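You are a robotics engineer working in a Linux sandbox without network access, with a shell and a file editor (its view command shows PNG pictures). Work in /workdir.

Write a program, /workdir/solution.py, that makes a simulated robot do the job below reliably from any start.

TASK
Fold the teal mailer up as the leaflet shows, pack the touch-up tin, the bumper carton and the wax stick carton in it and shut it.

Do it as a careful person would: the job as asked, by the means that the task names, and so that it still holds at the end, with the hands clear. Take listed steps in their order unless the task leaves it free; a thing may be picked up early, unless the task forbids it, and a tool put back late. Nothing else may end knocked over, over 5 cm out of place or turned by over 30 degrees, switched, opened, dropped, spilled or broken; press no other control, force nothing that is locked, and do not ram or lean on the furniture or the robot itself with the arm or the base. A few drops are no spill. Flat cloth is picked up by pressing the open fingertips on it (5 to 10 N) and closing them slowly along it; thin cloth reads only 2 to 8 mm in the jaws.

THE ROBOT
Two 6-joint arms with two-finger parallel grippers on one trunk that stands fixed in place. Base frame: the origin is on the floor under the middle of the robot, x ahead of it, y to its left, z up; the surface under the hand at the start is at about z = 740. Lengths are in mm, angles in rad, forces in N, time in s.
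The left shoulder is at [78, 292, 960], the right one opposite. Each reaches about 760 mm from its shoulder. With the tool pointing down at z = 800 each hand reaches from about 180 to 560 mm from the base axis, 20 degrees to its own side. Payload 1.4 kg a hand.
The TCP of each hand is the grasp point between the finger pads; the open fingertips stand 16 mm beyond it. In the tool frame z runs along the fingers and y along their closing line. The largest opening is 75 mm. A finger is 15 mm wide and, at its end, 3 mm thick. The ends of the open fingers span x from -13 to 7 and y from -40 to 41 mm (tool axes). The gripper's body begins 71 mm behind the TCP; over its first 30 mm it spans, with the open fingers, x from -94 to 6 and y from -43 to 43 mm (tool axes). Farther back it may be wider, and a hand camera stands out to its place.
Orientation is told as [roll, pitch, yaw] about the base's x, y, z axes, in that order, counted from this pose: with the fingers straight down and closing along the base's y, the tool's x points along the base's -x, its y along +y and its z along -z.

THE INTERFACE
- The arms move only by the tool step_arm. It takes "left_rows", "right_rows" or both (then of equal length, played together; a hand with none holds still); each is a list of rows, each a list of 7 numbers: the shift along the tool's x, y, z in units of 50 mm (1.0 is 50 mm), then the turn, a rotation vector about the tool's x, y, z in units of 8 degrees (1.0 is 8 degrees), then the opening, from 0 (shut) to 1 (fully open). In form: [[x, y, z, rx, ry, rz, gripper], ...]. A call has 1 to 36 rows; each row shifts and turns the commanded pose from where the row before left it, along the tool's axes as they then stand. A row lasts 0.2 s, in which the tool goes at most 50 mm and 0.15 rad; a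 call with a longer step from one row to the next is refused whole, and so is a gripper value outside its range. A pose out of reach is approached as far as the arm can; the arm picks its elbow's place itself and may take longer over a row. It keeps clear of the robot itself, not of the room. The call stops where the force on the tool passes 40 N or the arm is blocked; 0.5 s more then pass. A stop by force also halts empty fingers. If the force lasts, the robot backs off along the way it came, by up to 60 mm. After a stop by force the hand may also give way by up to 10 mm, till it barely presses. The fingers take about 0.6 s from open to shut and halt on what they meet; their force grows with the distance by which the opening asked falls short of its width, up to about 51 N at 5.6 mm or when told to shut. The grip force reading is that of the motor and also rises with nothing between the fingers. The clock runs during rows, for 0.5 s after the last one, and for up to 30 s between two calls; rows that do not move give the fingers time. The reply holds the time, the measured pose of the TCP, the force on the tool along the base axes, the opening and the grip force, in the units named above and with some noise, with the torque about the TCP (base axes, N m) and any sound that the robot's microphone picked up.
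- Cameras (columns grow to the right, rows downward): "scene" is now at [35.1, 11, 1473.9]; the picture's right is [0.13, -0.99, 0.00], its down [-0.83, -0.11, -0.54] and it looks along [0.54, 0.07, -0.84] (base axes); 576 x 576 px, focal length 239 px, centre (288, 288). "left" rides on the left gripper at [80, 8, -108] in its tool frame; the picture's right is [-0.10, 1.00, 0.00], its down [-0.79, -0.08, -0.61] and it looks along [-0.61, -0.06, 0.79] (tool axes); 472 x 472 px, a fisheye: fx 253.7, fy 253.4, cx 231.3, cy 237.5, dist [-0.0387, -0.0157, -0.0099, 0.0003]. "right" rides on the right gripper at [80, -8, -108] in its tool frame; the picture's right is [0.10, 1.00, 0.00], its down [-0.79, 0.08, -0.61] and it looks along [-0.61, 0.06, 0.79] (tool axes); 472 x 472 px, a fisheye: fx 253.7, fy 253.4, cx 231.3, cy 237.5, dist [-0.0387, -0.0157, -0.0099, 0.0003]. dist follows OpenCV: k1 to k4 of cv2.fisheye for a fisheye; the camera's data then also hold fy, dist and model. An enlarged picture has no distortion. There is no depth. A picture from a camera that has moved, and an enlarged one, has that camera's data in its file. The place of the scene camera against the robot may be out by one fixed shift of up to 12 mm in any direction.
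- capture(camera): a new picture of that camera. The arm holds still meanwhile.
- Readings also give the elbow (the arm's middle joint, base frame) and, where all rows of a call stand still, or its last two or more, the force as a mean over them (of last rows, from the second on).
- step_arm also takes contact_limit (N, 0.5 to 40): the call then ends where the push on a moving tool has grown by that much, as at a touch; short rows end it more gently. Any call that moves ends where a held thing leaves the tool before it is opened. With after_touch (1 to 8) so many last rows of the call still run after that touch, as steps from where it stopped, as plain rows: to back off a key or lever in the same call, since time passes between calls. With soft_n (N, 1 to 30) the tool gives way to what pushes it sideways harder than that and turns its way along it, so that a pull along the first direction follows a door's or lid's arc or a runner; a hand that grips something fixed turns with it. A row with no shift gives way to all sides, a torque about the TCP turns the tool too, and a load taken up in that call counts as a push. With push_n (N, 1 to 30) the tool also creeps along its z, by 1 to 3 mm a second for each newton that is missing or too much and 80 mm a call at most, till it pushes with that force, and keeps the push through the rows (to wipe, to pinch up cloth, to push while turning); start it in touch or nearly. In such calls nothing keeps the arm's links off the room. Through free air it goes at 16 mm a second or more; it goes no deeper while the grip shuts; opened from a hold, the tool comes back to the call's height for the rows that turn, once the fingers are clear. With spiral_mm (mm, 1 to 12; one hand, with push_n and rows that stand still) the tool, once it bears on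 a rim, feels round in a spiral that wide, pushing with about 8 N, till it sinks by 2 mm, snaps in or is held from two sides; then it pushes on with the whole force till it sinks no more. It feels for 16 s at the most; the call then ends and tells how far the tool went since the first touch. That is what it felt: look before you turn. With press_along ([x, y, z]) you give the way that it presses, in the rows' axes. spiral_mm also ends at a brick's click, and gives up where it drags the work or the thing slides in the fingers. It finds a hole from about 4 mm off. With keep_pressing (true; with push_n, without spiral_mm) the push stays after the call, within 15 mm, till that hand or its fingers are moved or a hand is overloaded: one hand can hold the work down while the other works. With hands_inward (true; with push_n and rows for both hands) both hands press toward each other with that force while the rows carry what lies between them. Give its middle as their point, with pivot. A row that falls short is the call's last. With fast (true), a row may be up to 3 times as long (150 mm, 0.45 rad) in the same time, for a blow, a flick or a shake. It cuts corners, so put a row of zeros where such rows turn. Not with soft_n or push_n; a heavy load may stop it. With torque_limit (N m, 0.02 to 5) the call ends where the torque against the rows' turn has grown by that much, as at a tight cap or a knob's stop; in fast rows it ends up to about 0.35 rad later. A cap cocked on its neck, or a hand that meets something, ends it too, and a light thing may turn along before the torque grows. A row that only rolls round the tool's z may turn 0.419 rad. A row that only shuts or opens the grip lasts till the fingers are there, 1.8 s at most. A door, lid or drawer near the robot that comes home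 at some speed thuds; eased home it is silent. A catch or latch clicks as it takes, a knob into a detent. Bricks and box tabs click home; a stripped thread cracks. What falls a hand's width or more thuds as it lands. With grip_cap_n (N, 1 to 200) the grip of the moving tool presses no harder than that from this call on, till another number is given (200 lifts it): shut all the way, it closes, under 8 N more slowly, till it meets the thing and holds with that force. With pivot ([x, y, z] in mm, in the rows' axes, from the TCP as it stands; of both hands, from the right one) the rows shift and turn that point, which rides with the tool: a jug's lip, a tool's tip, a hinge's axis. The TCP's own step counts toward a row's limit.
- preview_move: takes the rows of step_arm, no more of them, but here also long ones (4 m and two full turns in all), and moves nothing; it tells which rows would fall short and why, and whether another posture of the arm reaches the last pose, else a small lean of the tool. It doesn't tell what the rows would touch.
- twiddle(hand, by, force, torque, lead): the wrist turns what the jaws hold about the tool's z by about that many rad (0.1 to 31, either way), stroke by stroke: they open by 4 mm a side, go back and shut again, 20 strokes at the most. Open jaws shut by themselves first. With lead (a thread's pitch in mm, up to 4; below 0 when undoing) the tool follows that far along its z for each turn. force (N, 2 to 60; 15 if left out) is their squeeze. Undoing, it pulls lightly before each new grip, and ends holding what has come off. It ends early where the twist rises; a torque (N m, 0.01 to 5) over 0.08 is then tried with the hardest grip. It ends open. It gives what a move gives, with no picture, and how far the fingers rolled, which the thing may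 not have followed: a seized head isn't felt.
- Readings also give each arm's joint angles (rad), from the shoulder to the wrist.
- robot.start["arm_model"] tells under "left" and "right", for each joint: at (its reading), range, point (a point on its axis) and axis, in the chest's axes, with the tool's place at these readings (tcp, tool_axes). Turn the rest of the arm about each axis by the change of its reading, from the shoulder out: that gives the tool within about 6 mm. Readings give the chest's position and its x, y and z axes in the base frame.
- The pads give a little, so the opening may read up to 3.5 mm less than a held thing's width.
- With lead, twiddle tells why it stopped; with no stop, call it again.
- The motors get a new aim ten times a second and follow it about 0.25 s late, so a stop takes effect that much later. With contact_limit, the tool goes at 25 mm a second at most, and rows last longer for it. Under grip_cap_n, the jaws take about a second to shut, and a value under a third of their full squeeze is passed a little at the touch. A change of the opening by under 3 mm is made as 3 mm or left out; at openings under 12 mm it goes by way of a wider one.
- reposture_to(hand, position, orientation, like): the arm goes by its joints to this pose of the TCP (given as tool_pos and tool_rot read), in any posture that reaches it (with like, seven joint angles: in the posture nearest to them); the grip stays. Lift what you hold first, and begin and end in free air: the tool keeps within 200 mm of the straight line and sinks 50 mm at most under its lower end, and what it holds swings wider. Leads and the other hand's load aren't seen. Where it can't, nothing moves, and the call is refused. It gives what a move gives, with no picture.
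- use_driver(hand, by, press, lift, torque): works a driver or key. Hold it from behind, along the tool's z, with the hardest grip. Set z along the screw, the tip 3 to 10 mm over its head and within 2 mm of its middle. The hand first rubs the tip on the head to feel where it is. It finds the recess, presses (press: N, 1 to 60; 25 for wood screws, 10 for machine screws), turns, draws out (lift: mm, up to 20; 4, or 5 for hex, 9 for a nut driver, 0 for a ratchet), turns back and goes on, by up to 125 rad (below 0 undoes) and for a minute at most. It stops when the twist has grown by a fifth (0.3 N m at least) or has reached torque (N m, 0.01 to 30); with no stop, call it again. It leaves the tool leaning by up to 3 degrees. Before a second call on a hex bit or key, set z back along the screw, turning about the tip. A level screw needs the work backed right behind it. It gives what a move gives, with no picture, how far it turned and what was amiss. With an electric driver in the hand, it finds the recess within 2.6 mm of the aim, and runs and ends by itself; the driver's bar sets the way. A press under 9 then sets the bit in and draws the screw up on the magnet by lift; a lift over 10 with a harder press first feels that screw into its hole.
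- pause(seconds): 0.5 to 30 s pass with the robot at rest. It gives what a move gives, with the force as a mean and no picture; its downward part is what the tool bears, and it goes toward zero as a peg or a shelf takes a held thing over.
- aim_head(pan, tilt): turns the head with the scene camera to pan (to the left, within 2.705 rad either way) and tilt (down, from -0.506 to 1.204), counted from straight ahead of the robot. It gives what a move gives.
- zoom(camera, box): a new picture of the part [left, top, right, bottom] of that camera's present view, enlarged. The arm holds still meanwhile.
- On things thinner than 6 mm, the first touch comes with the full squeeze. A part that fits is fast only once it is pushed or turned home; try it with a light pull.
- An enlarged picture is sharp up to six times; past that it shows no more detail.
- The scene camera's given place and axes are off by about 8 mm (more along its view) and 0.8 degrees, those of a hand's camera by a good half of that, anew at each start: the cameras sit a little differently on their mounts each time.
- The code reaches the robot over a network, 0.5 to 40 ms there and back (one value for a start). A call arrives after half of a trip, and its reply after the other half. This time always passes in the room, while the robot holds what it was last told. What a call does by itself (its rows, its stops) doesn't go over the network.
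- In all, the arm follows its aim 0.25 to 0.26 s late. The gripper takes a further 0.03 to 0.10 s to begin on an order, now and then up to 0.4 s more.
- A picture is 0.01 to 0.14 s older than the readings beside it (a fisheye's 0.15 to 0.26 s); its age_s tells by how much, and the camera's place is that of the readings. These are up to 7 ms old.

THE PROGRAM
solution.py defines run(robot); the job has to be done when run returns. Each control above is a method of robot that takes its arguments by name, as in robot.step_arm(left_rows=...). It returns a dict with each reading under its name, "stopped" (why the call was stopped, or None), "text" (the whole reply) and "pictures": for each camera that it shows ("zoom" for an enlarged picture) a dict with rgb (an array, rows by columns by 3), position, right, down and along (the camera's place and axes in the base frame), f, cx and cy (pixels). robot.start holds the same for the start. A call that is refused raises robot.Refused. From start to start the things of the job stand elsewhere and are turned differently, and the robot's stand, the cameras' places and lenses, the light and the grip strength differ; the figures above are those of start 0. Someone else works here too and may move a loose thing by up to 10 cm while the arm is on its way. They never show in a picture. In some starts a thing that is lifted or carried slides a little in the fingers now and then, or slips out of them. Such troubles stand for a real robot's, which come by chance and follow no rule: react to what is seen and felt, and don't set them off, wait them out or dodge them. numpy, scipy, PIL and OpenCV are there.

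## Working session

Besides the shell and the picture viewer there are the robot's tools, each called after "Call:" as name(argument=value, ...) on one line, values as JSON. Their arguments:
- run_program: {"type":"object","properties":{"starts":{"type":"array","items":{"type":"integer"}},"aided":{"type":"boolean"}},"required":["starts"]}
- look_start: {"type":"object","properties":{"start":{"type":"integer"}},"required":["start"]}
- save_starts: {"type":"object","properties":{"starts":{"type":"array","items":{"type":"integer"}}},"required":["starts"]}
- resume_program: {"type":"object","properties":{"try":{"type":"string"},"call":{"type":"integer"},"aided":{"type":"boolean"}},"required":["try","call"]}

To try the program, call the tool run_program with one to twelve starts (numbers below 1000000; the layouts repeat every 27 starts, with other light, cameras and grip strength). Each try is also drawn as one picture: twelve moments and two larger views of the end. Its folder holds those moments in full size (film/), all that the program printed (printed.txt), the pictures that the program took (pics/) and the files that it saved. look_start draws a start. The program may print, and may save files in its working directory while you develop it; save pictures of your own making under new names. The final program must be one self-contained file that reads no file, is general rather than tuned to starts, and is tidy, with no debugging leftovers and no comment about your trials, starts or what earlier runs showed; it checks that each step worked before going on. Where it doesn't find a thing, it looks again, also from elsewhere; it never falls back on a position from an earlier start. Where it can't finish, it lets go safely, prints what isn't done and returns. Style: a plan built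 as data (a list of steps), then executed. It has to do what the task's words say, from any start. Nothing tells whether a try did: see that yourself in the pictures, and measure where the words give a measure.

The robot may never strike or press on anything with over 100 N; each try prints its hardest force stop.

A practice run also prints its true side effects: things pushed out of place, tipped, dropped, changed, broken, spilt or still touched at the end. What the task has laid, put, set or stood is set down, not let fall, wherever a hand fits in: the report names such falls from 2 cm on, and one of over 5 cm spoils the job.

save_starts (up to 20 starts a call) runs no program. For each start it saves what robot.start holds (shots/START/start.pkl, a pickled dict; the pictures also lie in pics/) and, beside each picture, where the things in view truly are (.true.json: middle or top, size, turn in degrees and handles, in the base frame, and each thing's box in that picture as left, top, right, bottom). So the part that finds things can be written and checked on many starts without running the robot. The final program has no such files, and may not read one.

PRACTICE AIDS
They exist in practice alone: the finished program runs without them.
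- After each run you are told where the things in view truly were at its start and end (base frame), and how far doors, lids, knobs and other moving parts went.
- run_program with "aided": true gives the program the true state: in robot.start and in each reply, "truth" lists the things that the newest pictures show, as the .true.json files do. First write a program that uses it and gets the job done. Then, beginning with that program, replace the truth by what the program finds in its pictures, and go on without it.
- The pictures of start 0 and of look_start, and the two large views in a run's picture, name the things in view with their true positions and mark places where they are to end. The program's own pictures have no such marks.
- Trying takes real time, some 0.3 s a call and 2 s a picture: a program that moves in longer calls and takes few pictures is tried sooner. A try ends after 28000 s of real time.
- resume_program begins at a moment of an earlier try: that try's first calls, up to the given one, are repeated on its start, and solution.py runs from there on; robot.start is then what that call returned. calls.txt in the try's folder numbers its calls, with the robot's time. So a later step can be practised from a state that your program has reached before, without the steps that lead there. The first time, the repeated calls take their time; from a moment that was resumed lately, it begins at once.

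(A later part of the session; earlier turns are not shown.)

View /tmp/a.png

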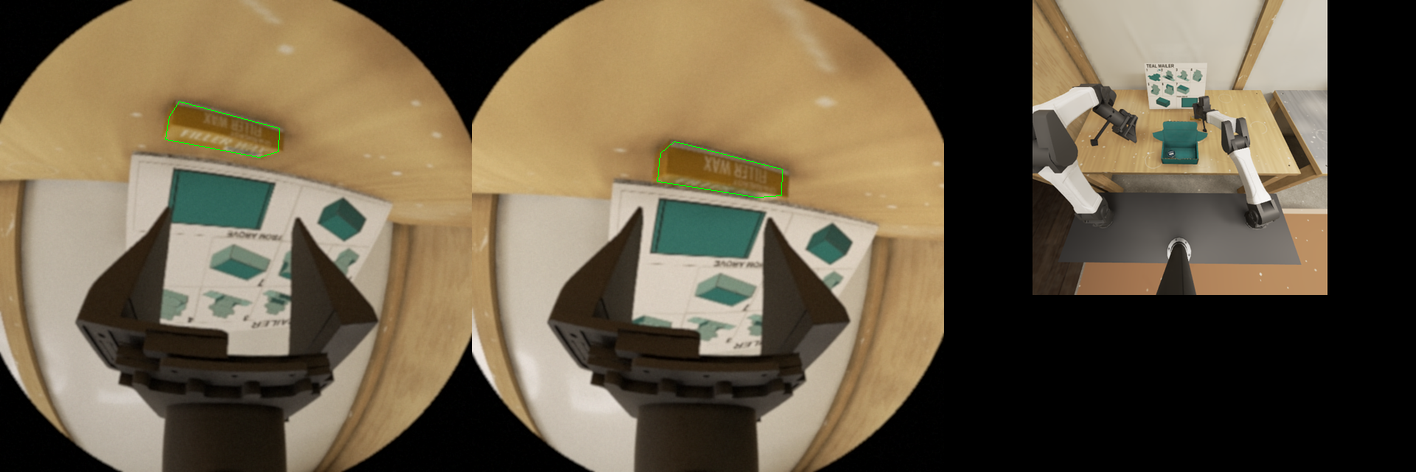

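```bash
cd /workdir && wc -l base.py card.py track.py mount.py find.py bot.py steps.py things.py plan.py e26.py dev.py && cat go.sh sum.sh stp.sh last.sh && cat steps.py
```

```text
   89 base.py
   26 card.py
   97 track.py
   18 mount.py
   59 find.py
  141 bot.py
  209 steps.py
  154 things.py
   49 plan.py
   12 e26.py
   64 dev.py
  918 total
#!/bin/bash
# usage: go.sh FROMSTEP|- UPTO [run-prefix] : builds solution.py to go on after step FROMSTEP, prints try and call
cd /workdir; f=""
if [ "$1" != "-" ]; then f=$(ls /workdir/runs/$3*/$1.ck | tail -1); d=$(dirname $f); echo $(basename $d) $(grep "SAVED $1 " $d/log.txt); fi
cat base.py card.py track.py mount.py find.py bot.py steps.py things.py plan.py dev.py e26.py > solution.py; echo "FROM='$f'; UPTO='$2'" >> solution.py
#!/bin/bash
# usage: sum.sh RUN [tail]
for d in /workdir/runs/$1*; do echo "### $(basename $d): $(grep -E '^(==|!!|TROU|FINAL|RETRY)' $d/log.txt | grep -v -e 'held thing left' -e 'heard:click' | awk '/^==/{last=$2;next}{printf "[%s] %s; ",last,substr($0,1,150)}END{print "last:",last}')"; [ "${2:-4}" != 0 ] && grep -v UNRE $d/log.txt | tail -${2:-4} | cut -c1-200; done
#!/bin/bash
# usage: stp.sh RUNPREFIX step [step...] : the log of these steps
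r=$1; shift
for d in /workdir/runs/$r*; do echo "### $(basename $d)"; for s in "$@"; do awk -v s=$s '/^==/{on=($2==s)} on' $d/log.txt | grep -v -e UNRE -e SAVED -e '^==' | cut -c1-190; done; done
#!/bin/bash
# usage: last.sh [cols size glob]
d=$(ls -d /workdir/runs/* | tail -1); cd $d; echo $d
[ -z "$NOP" ] && cat log.txt
f=$(ls ${3:-v*.png} 2>/dev/null); [ -n "$f" ] && python3 /workdir/mont.py /tmp/a.png ${1:-4} ${2:-400} $f
PARK=Way((260,300,170),ori(270,10,150))
def park(b,h='both'): b.go(h,PARK,frame=DESK)
def anchor(b,h,p,R,gap,force=22,over=90,spread=0):
    """presses the mailer onto the table with the fingertips; spreading them props its front wall up from inside"""
    up=-R[:,2]; b.go(h,Way(A(*p,0)+up*over,R,gap/75),Way(A(*p,0)+up*25,R),hold=2); b.sight(h,'anchor'); b.go(h,Way(A(*p,3)+up*6,R,step=8),hold=0)
    if spread: b.go(h,Way((*p,8),R,spread/75,step=2),hold=2,trim=1); b.ang.update({k:min(b.ang[k],85) for k in('front','back')})
    b.go(h,*[Way((*p,2),R,f=(0,0,-force*t*t),step=3) for t in np.linspace(.2,1,9)]); b.hold=(h,p,R,force); b.gap=gap; b.over=over; tell(b,f'held {b.a[h].F}',h)
def let_go(b,over=None):
    h,p,R,force=b.hold; over=over or b.over; up=-R[:,2]; b.go(h,*[Way((*p,2),R,f=(0,0,-force*t*t)) for t in np.linspace(.8,.2,5)],Way((*p,6),R),Way((*p,10),R,getattr(b,'gap',44)/75,step=2),Way(A(*p,0)+up*over,R)); b.hold=None
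def braced(b,h,*ways,**k):
    """moves a hand while the one that holds the mailer down pushes back against it"""
    if not b.hold: return b.go(h,*ways,**k)
    o,p,R,force=b.hold
    return b.go({h:ways,o:[Way((*p,2),R,f=(.4*w.f[0],-.4*w.f[1],-force) if w.f is not None else (0,0,-force)) for w in ways]},**k)
def named(h,n): return n if n in PANELS else h+' '+n
def spot(b,h,panel,p,**ang):
    """where a point of the flat blank is, in the right hand's terms"""
    m=A(SIDE[h],1,1); return ap(fold(dict(b.ang,**{named(h,k):x for k,x in ang.items()}))[named(h,panel)],A(*p,0)[:3]*m)*m
def lift(b,h,panels,edge,goal,top=62,finger=-1,tilt=0,lean=8,wide=75,first=90):
    """bends a flat panel up by its edge: the inner face of an open finger bears on the edge, always along the panel"""
    panel=panels[-1]; _,o,d,outline=PANELS[named('right',panel)]; d=A(*d,0); r=(A(*edge)-o)@d[:2]+len(panels)-1; hinge=A(*edge,0)-r*d; out=math.atan2(d[1],d[0])/D
    up=A(0,0,1); moved=2; need=1.05*np.ptp(np.array(outline)@A(d[1],-d[0]))/r; deep=0
    def W(a,x=0,z=0,push=0,bend=0,down=0,**k):
        c,s=cs(a); e=c*d+s*up; R=ori(out+90*finger,lean+deep,out+180)@ry(-np.interp(a,(10,40),(0,tilt)))
        gap=min(wide,np.interp(a,(20,60),(75,55)))
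        return Way(hinge+(r+x)*e+(z-1+min(a/5,2))*up,R,gap/75,-push*e+bend*(c*up-s*d)-down*up,(3,gap/2*finger,16-deep),**k)
    def height(): return spot(b,h,panel,edge)[2]-MID
    b.go(h,W(0,9,90))
    for attempt in range(6):
        deep=0; b.go(h,W(0,12,19+height()),hold=2); b.sight(h,'lift',moved=moved,**{p:12 if p==panel else 3 for p in panels}); now=max(math.asin(height()/r)/D,0); tell(b,f'bend {height():.0f}')
        if height()>goal: return b.go(h,W(0,20,100))
        down=4*(now<3); deep=0 if down else min(height(),9); firm=8 if deep<5 else 5; end=top if deep>4 else min(top,first)
        b.go(h,W(now,7,8,step=7),W(now,7,down=down/2,step=3),W(now,7,down=down),trim=0 if down else 2)
        braced(b,h,*[W(now,7-7*t,0,(firm+.75*down)*t,0,down) for t in np.linspace(0,1,9)[1:]]); tell(b,'in',h)
        braced(b,h,W(now,0,0,firm+down/2,0,down/2),W(now,0,0,firm,0,down/4),hold=0); moved=2
        for lo,hi in itertools.pairwise(np.linspace(now,end,math.ceil((end-now)/24)+1)):
            braced(b,h,*[W(a,0,0,firm,need*min((a-now)/15,1),step=4,ang={panel:a}) for a in np.linspace(lo,hi,5)[1:]],hold=0); a=hi; tell(b,round(a),h)
            if b.miss(h)@(cs(a)[0]*d+cs(a)[1]*up)<-18: moved=5; break
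        else: b.wait(2)
        rest=max(now,(a-12)*.5); braced(b,h,W(a,0,0,4,need),W(a,0),W(a,10+deep,step=8),W(a/2,14+deep,ang={panel:rest}))
    raise Trouble('the edge would not come up')
def wing_way(back,r=24,below=0,gap=3,f=0,base=0,w=33,**k):
    """the fingers round the raised wing of the lid; base is how far the base stands up from the front crease"""
    give=min(back/3,5); X=T(p=(0,-56.4,MID))@T(rx(base))@T(p=(0,56.4,-MID))@fold({'back':back-give,'lid':give,'right wing':w})['right wing']
    c,s=cs(np.interp(back+base,(0,30,100),(-15,5,45))); y=X[:3,2]; z=X[:3,:3]@A(-c,-s,0)
    return Way(ap(X,(92.4+r,186,-MID-below)),np.c_[np.cross(y,z),y,z],gap/75*(gap>3),y*f,(3,-gap/2,16),**k)
def take_wing(b,h):
    """slips a finger under the raised wing and pinches it lightly"""
    a=b.ang['back']; b.go(h,wing_way(a,110,0,40,w=45),wing_way(a,85,14,40),hold=2); b.sight(h,'wing',wing=8,**({'back':6} if a>5 else {})); a=b.ang['back']+b.ang['lid']; room=min(a/3,10)
    b.go(h,wing_way(a,66,7+room+60*math.sin(max(33-b.ang[h+' wing'],0)*D),40,step=8),wing_way(a,40,6+room,40,step=6),*[wing_way(a,24,3+room*t,g,step=4) for t,g in((1,40),(.6,26),(.1,12))]); tell(b,'under',h)
    b.go(h,wing_way(a),hold=6,grip_cap_n=12); tell(b,'pinched',h)
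    if b.a[h].gap<1: raise Trouble('the wing is not between the fingers')
def leave_wing(b,h,a,base=0):
    b.go(h,wing_way(a,24,6,20,base=base),wing_way(a,24,12,36,base=base),hold=2,grip_cap_n=200); b.go(h,wing_way(a,100,14,40,base=base,ang={'wing':32}),hold=2)
def raise_back(b,h,top):
    """swings the lid and the back wall up by a wing of the lid"""
    take_wing(b,h); now=b.ang['back']; rest=top*.47
    b.go(h,*[wing_way(a,f=2,step=10,ang={'back':a,'wing':33}) for a in np.linspace(now,top,16)[1:]]); tell(b,top,h)
    b.wait(3); b.go(h,*[wing_way(a,ang={'back':a}) for a in np.linspace(top,rest,6)[1:]]); leave_wing(b,h,rest); b.sight(h,'rest',back=10,lid=6,wing=8); tell(b,'rest')
def raise_front(b,h,top):
    """the front wall is held flat while the rest of the blank swings up round its crease; laid down again, it stands up"""
    take_wing(b,h); back=b.ang['back']; rest=top*.4
    for lo,hi in((0,25),(25,top)): b.go(h,*[wing_way(back-min(a/3,6),f=1.5,base=a,step=10) for a in np.linspace(lo,hi,7)[1:]]); tell(b,hi,h)
    b.wait(4); b.go(h,*[wing_way(back+4,base=a) for a in np.linspace(top,rest,4)[1:]]); leave_wing(b,h,back+4,rest); tell(b,'left',h); let_go(b); b.held=None; b.ang['front']=rest; tell(b,'down')
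    b.sight(OTHER[h],'rest',moved=6,front=10,back=6); tell(b,'rest')
def back_way(a,off=0,u=78,**k):
    r=np.interp(a,(0,40,120,150),(128,120,120,105)); c,s=cs(a); yaw=np.interp(a,(0,15,50,90,150),(-22,-18,-5,5,0)); off=off+5
    return Way((u,56.5+r*c+off*s,max(5,r*s-off*c)),rz(yaw)@ori(270,56,180),0,**k)
def press_wall(b,h,wall,u,R,goal=165):
    """presses a wall that lies folded over the base down hard, so that its crease sets at a right angle"""
    sv=1 if wall=='back' else -1
    def W(a,f): c,s=cs(a); return Way((u,sv*(56.4+57*c+4.5*s),57*s-4.5*c),R,0,(0,-sv*min(.6*f,4),-f))
    def reached(): p=b.where(h); return math.atan2(p[2]-MID-3,sv*p[1]-56.4)/D
    b.go(h,*[W(a,f) for a,f in zip(np.linspace(141,150,12),np.linspace(3,23,12))],hold=10); tell(b,f'{reached():.0f}',h)
    for f in(25.5,26.5,28,30):
        b.go(h,W(152,f),hold=12); tell(b,f'{f} {reached():.0f} {b.a[h].F}',h)
        if reached()>goal: break
    b.wait(3); b.ang.update({f'{k} {wall} ear':np.interp(reached(),(145,154,166),(0,-15,-41)) for k in HANDS}); b.go(h,*[W(152,f*t) for t in(.8,.6,.4,.2)],W(145,0))
def crease_back(b,h):
    """a shut finger bends the back wall over by the lid, then slides down onto the wall and presses it"""
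    def W(a,r,u,R,f=0,**k): c,s=cs(a); return Way((u,56.5+r*c+5*s,r*s-5*c),R,0,(0,-s*f,c*f),step=12,**k)
    over=((114,115,78,ori(295,45,195)),(131,100,62,ori(305,30,215)),(139,80,48,ori(310,18,240)),(142,60,40,ori(310,18,245)))
    now=b.ang['back']
    b.go(h,back_way(now,15,200),back_way(now,15,170),hold=2); b.sight(h,'lid',back=8); now=b.ang['back']; b.go(h,back_way(now,15))
    b.go(h,*[back_way(a,ang={'back':a}) for a in np.linspace(now,100,6)[1:]]); tell(b,100,h)
    for x in over: b.go(h,W(*x,f=2*(x[1]>90),ang={'back':x[0]}),hold=0); tell(b,x[0],h)
    press_wall(b,h,'back',40,over[-1][-1])
    b.go(h,*[W(x[0]-5,*x[1:],ang={'back':x[0]-5}) for x in over[::-1]],back_way(100,ang={'back':96}),back_way(84),back_way(84,0,180),hold=2); b.sight(h,'rest',back=10,lid=6,**{k+'_back_ear':12 for k in HANDS}); tell(b,'rest')
def push_wing(b,h,r,**goal):
    """pushes the lid back by one of its wings"""
    R=ori(350,48,112); now={k:b.ang[named(h,k)] for k in goal}
    def W(t,off=0,out=0,**k):
        ang={c:now[c]+(x-now[c])*t for c,x in goal.items()}
        return Way(spot(b,h,'wing',(92.4+r,186,MID+4+off),**ang)+A(out,0,0),R,0,ang=ang if t else None,**k)
    b.go(h,W(0,25,70),W(0,22),hold=2); b.sight(h,'wing',back=4,lid=3,wing=6); now={k:b.ang[named(h,k)] for k in goal}
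    b.go(h,W(0,4),*[W(t,step=8) for t in(.25,.5,.75,1)],hold=5); tell(b,'pushed',h)
    b.go(h,W(.5,step=10),W(0,15),hold=2); b.ang.update({named(h,k):x*.7+now[k]*.3 for k,x in goal.items()}); b.sight(h,'rest',back=8,lid=5,wing=12); tell(b,'rest')
def flatten_wing(b,h): push_wing(b,h,45,wing=-32,lid=-6)
def lean_lid(b,h): push_wing(b,h,25,back=72,wing=20)
def crease_front(b,h,u=-20):
    """a shut finger takes the lifted front wall by its edge, bends it over and presses it down until its crease has set"""
    def W(a,off=0,f=0,**k):
        c,s=cs(a); C,S=cs(max(a,90)); off+=4.5; R=ori(350,np.interp(a,(60,140),(7,22)),np.interp(a,(60,140),(90,125)))
        return Way((u,-56.4-69*c+12*C-off*S,max(69*s-12*S-off*C,4)),R,0,(0,f*s,f*c),**k)
    w=W(b.ang['front'],8); b.go(h,Way(w.p+A(0,0,90),w.R,0),Way(w.p+A(0,0,30),w.R),hold=2); b.sight(h,'front',front=8); now=b.ang['front']
    b.go(h,W(now,8,step=8),W(now))
    for lo,hi in((now,90),(90,140)):
        if lo<hi: braced(b,h,*[W(a,f=3,step=10,ang={'front':a}) for a in np.linspace(lo,hi,8)[1:]]); tell(b,hi,h)
    press_wall(b,h,'front',u,W(140).R)
    braced(b,h,*[W(a,ang={'front':max(a,96)}) for a in np.linspace(145,82,6)[1:]]); w=W(82,5); b.go(h,Way(w.p+A(0,0,60),w.R),hold=2); b.sight(h,'rest',front=8,**{k+'_front_ear':12 for k in HANDS}); tell(b,'rest')
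EAR_POSES={'front':((275,58,178),(270,58,172),(270,58,165),(275,58,170)),'back':((280,58,180),(272,58,148),(270,56,110),(270,54,100))}
def fold_ear(b,h,wall,top=155,secs=3):
    """a shut finger sweeps an ear round its crease, far enough that it springs back to a right angle"""
    ear=wall+' ear'; sv,z=(1,29) if wall=='back' else (-1,22)
    def W(a,off=0,up=0,f=0,**k):
        r=np.interp(a,(0,90,140),(44,33,42))
        X=fold({wall:b.ang[wall],'right '+ear:a})['right '+ear]
        R=ori(*[np.interp(a,(0,45,90,150),c) for c in zip(*EAR_POSES[wall])]); off+=np.interp(a,(-45,0),(8,0))
        return Way(ap(X,(100+r,sv*(56.4+z),-MID-4-off))-R[:,2]*up,R,0,X[:3,2]*f,**k)
    now=b.ang[h+' '+ear]; b.go(h,W(now,12,up=130),W(now,12,up=55),hold=2); b.sight(h,'ear',**{ear:6,wall:4}); tell(b,'over',h)
    b.go(h,W(now,12,step=12))
    for lo,hi in((now,min(now+50,50)),(min(now+50,50),90),(90,top)):
        b.go(h,*[W(a,f=1.2*(a>100),step=8,ang={ear:a}) for a in np.linspace(lo,hi,6)[1:]]); tell(b,hi,h)
    b.wait(secs); rest=top*.57
    b.go(h,*[W(a,step=10,ang={ear:max(a,rest)}) for a in np.linspace(top,rest-10,6)[1:]],W(rest-10,6,up=40),W(rest-10,6,up=70),hold=2); b.sight(h,'rest',**{ear:10,wall:4}); tell(b,'rest')
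def firmly(b,h,ways,more=None,most=5):
    """goes through the waypoints one by one, leaning harder on whatever holds the hand back"""
    more=np.zeros(3) if more is None else more
    for w in ways:
        w.f=more+(0 if w.f is None else A(*w.f)); braced(b,h,w,hold=0); more[:]=np.clip(more-.15*b.miss(h),-most,most)
def roll_side(b,h,v=-8):
    """raises a side wall; one finger then holds it up while the other turns the inner wall over the ears, and the two pinch its tabs home"""
    def state(outer,bend): top=np.interp(bend,(40,55,125,140),(8,15,80,88)); return {'outer':outer,'top':top,'inner':bend-top}
    def point(outer,bend,s,off=0): return ap(fold({'right '+k:x for k,x in state(outer,bend).items()})['right inner'],(179.2+s,v,-MID-off))
    def W(p,lean,gap,f=(0,0),**k): return Way(p,ry(lean)@ori(270,30,90),gap/75,(-f[0],0,-f[1]),(2,gap/2,16),**k)
    def rising(outer,s,gap,bend=40): return W(point(outer,bend,s,1),57,gap,2.5*cs(65-outer)*(1,-1),step=8,ang=state(outer,bend))
    def turning(bend,s):
        p=point(90,bend,s); d=p-A(104.8,v,min(np.interp(bend,(55,125),(60,54)),p[2]))
        f=np.interp(bend,(55,90,125,150,180),(4,2.5,2,1,0)),np.interp(bend,(55,90,125,150,180),(3,5.5,5,4,2))
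        return W(p,math.atan2(d[2],-d[0])/D,norm(d)+np.interp(bend,(95,115),(3,0)),f,step=8,ang=state(90,bend))
    e=spot(b,h,'inner',(247.5,v)); more=np.zeros(3)
    b.go(h,W((290,v,90),57,0),W((270,v,20),57,0),W((e[0]+14,v,6),57,0,step=10),W((max(e[0]-e[2],200),v,6),57,0,step=6),W(point(0,50,30,1),57,0,step=5),W(point(0,50,13,1),57,0,step=5)); tell(b,'under',h)
    for name,path in(('up',[rising(*x) for x in((8,13,0),(20,13,0),(35,13,0),(50,13,0))]),('upright',[rising(*x) for x in((63,13,6),(74,14,16),(83,15,26,48))]+[turning(55,16)])):
        firmly(b,h,path,more); tell(b,f'{name} {more}',h)
    for path in(((70,16),(81,16),(92,17)),((103,17),(114,18),(125,19),(135,22)),((139,33),(140,45),(141,48)),((153,48),(163,48))):
        firmly(b,h,[turning(*x) for x in path],more); tell(b,path[-1],h)
    R=ori(270,30,90); b.clicks=0
    for grip in(8,11,14):
        b.go(h,Way((98,v,28),R,20/75,step=3),Way((100,v,30),R,0),hold=5,grip_cap_n=200); st(b,h,'pinch')
        b.go(h,Way((100,v,30),R,14/75),hold=3); b.go(h,Way((100,v,30),R,0),hold=8,grip_cap_n=grip)
        for z,f in((26,5),(22,10),(19,14),(18,17)):
            b.go(h,Way((100,v,z),R,0,(0,0,-f),step=2),hold=4); st(b,h,z)
            if b.clicks>1: break
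        b.go(h,*[Way((100,v,20),R,0,(0,0,-f*t)) for t in(.75,.5,.25,0)],hold=2); st(b,h,'eased'); b.go(h,Way((100,v,20),R,24/75),hold=4); st(b,h,'open'); b.go(h,Way((99,v,24),R),grip_cap_n=200)
        if b.clicks>1: break
    else: raise Trouble('the tabs did not click')
    b.ang.update({h+' top':81.5,h+' inner':98,h+' front ear':90,h+' back ear':90,'front':90,'back':88})
    b.go(h,Way((99,v-40,100),R),hold=2); tell(b,'rolled')
def straighten(b,h,wall,top=92):
    """pushes the front or back wall upright from outside"""
    sv=1 if wall=='back' else -1
    def W(a,off=0,up=0,f=0,**k):
        w=back_way(a,off,**k) if sv>0 else Way(ap(fold({wall:a})[wall],(90,-105,-MID-off-10)),ori(270,56,180),0,**k)
        w.p-=w.R[:,2]*up; w.f=(0,-sv*f,0); return w
    now=b.ang[wall]; b.go(h,W(now,14,150),W(now,14,100 if sv>0 else 60),hold=2); b.sight(h,'wall',**{wall:6}); now=b.ang[wall]
    b.go(h,W(now,14),W(now)); firmly(b,h,[W(a,f=1.5,ang={wall:a}) for a in(*np.linspace(now,top,4)[1:],top)]); b.wait(2); tell(b,'pushed',h)
    b.go(h,W(top),W(80,10,step=6),W(80,10,100 if sv>0 else 60),hold=2); b.sight(h,'rest',**{wall:6}); tell(b,'rest'); b.go(h,W(80,10,150))
def tuck_way(b,g,back=0,f=None,step=25,**ang):
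    X=fold(dict(b.ang,**ang))['tuck']; z=-X[:3,:3]@A(*cs(50),0); y=X[:3,2]
    return Way(ap(X,(50,247,0))-back*z,np.c_[np.cross(y,z),y,z],g/75,f,ang=ang or None,step=step)
LID_VIEW=Way((150,-70,170),ori(325,28,150),50/75)
def hold_lid(b,h):
    """takes the upright tuck flap between the fingers and bears down on it"""
    b.go(h,LID_VIEW,hold=2); b.sight(h,'lid',moved=3,lid=3,tuck=3)
    b.go(h,tuck_way(b,50,120),tuck_way(b,50),tuck_way(b,14),trim=1); b.go(h,tuck_way(b,0),hold=4); b.go(h,tuck_way(b,0,f=(0,0,-3)),tuck_way(b,0,f=(0,0,-6))); tell(b,'holding',h)
def release_lid(b,h): b.go(h,tuck_way(b,0),tuck_way(b,20),tuck_way(b,40),tuck_way(b,40,110))
def fold_wing(b,h,top=160):
    """a shut finger sweeps a wing of the lid round its crease, far enough that it springs back to a right angle"""
    def W(a,off=0,up=0,f=0,**k):
        X=fold(dict(b.ang,**{'right wing':a}))['right wing']; R=ori(*[np.interp(a,(0,45,90,150),c) for c in zip(*EAR_POSES['back'])])
        return Way(ap(X,(92.4+np.interp(a,(0,90,140),(46,38,46)),186,-MID-4-off))-R[:,2]*up,R,0,X[:3,2]*f,**k)
    now=b.ang[h+' wing']; b.go(h,W(now,14,up=130),W(now,14,up=55),hold=2); b.sight(h,'wing',wing=6,lid=3); now=b.ang[h+' wing']; tell(b,'over',h)
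    b.go(h,W(now,12,step=12))
    for lo,hi in((now,50),(50,100),(100,top)):
        b.go(h,*[W(a,f=2*(a>15),step=8,ang={'wing':a}) for a in np.linspace(lo,hi,6)[1:]]); tell(b,hi,h)
    b.wait(3); rest=top*.58
    b.go(h,*[W(a,step=10,ang={'wing':max(a,rest)}) for a in np.linspace(top,rest-10,6)[1:]],W(rest-10,6,up=40),W(rest-10,6,up=70),hold=2); b.sight(h,'rest',wing=10,lid=3); tell(b,'rest')
def bend_tuck(b,h):
    """the hand that holds the tuck flap turns it round its crease"""
    for lid,t in((3,25),(4,55),(4,75)): b.go(h,tuck_way(b,0,f=(0,0,-6),step=8,lid=lid,tuck=t)); tell(b,t,h)
def corner_way(b,lid,tuck,s,tilt,off=0,f=0,u=0,step=6):
    """one fingertip on the tuck flap, s from its crease, the other across the corner on the lid"""
    X=fold(dict(b.ang,lid=lid,tuck=tuck)); R=rx(tilt)@ori(0,28,180); p=ap(X['tuck'],(u,235+s,-MID-off)); n=-X['lid'][:3,2]
    across=R[:,1]*np.sign(R[1,1]); gap=((ap(X['lid'],(u,235,-MID-off))-p)@n)/(across@n)
    return Way(p,R,min(gap,75)/75,R[:,2]*f,(2,-min(gap,75)/2*np.sign(R[1,1]),16),dict(lid=lid,tuck=tuck),step)
def shut_lid(b,h):
    """straddles the corner between lid and tuck flap, so that the opening sets their angle, and steers the flap in behind the front wall"""
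    W=lambda *a,**k:corner_way(b,*a,**k); o=OTHER[h]; lid,t=b.ang['lid'],b.ang['tuck']
    b.go(h,Way((170,0,240),ori(330,28,180),.6),W(lid,t,44,0,45,step=25),hold=2); b.sight(h,'corner',lid=4,tuck=4); lid,t=b.ang['lid'],b.ang['tuck']
    b.go(h,W(lid,t,44,0,6),W(lid,t+2,44,0,0,3),hold=2); tell(b,'on',h); b.go(o,tuck_way(b,0),tuck_way(b,16),hold=3); w=tuck_way(b,16,42,step=10); b.go(o,w,Way(w.p+A(75,0,10),w.R,step=15),Way(w.p+A(130,0,30),w.R),READY); b.held=None; tell(b,'alone',h)
    for x in((12,84,44,0),(18,94,43,0),(24,102,42,0),(32,108,40,2),(45,112,38,10),(57,112,35,20),(63,110,32,26),(68,108,31,30)):
        b.go(h,W(*x,f=3 if x[0]<50 else 5.5),hold=2); tell(b,x,h)
    def L(lid,tilt,gap,f,off=0):
        R=rx(tilt)@ori(0,28,180); X=fold(dict(b.ang,lid=lid))['lid']
        return Way(ap(X,(0,200,-MID-off)),R,gap/75,X[:3,2]*f,(2,gap/2*np.sign(R[1,1]),16),dict(lid=lid),5)
    b.go(h,L(66,25,50,5),L(68,15,70,5),hold=2); tell(b,'opened',h)
    for lid,f in((76,6),(84,6),(90,6),(92,7)): b.go(h,L(lid,5,70,f),hold=3); tell(b,lid,h)
    b.wait(3); b.go(h,L(90,5,70,4),L(90,5,70,0),L(90,5,70,0,10),L(90,5,70,0,60),hold=3); tell(b,'off',h); b.go(h,READY); b.go('both',ASIDE,frame=DESK); b.wait(8); snap(b,(0,0,70),150); final(b)
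READY=Way((230,-30,190),ori(300,30,180))
```

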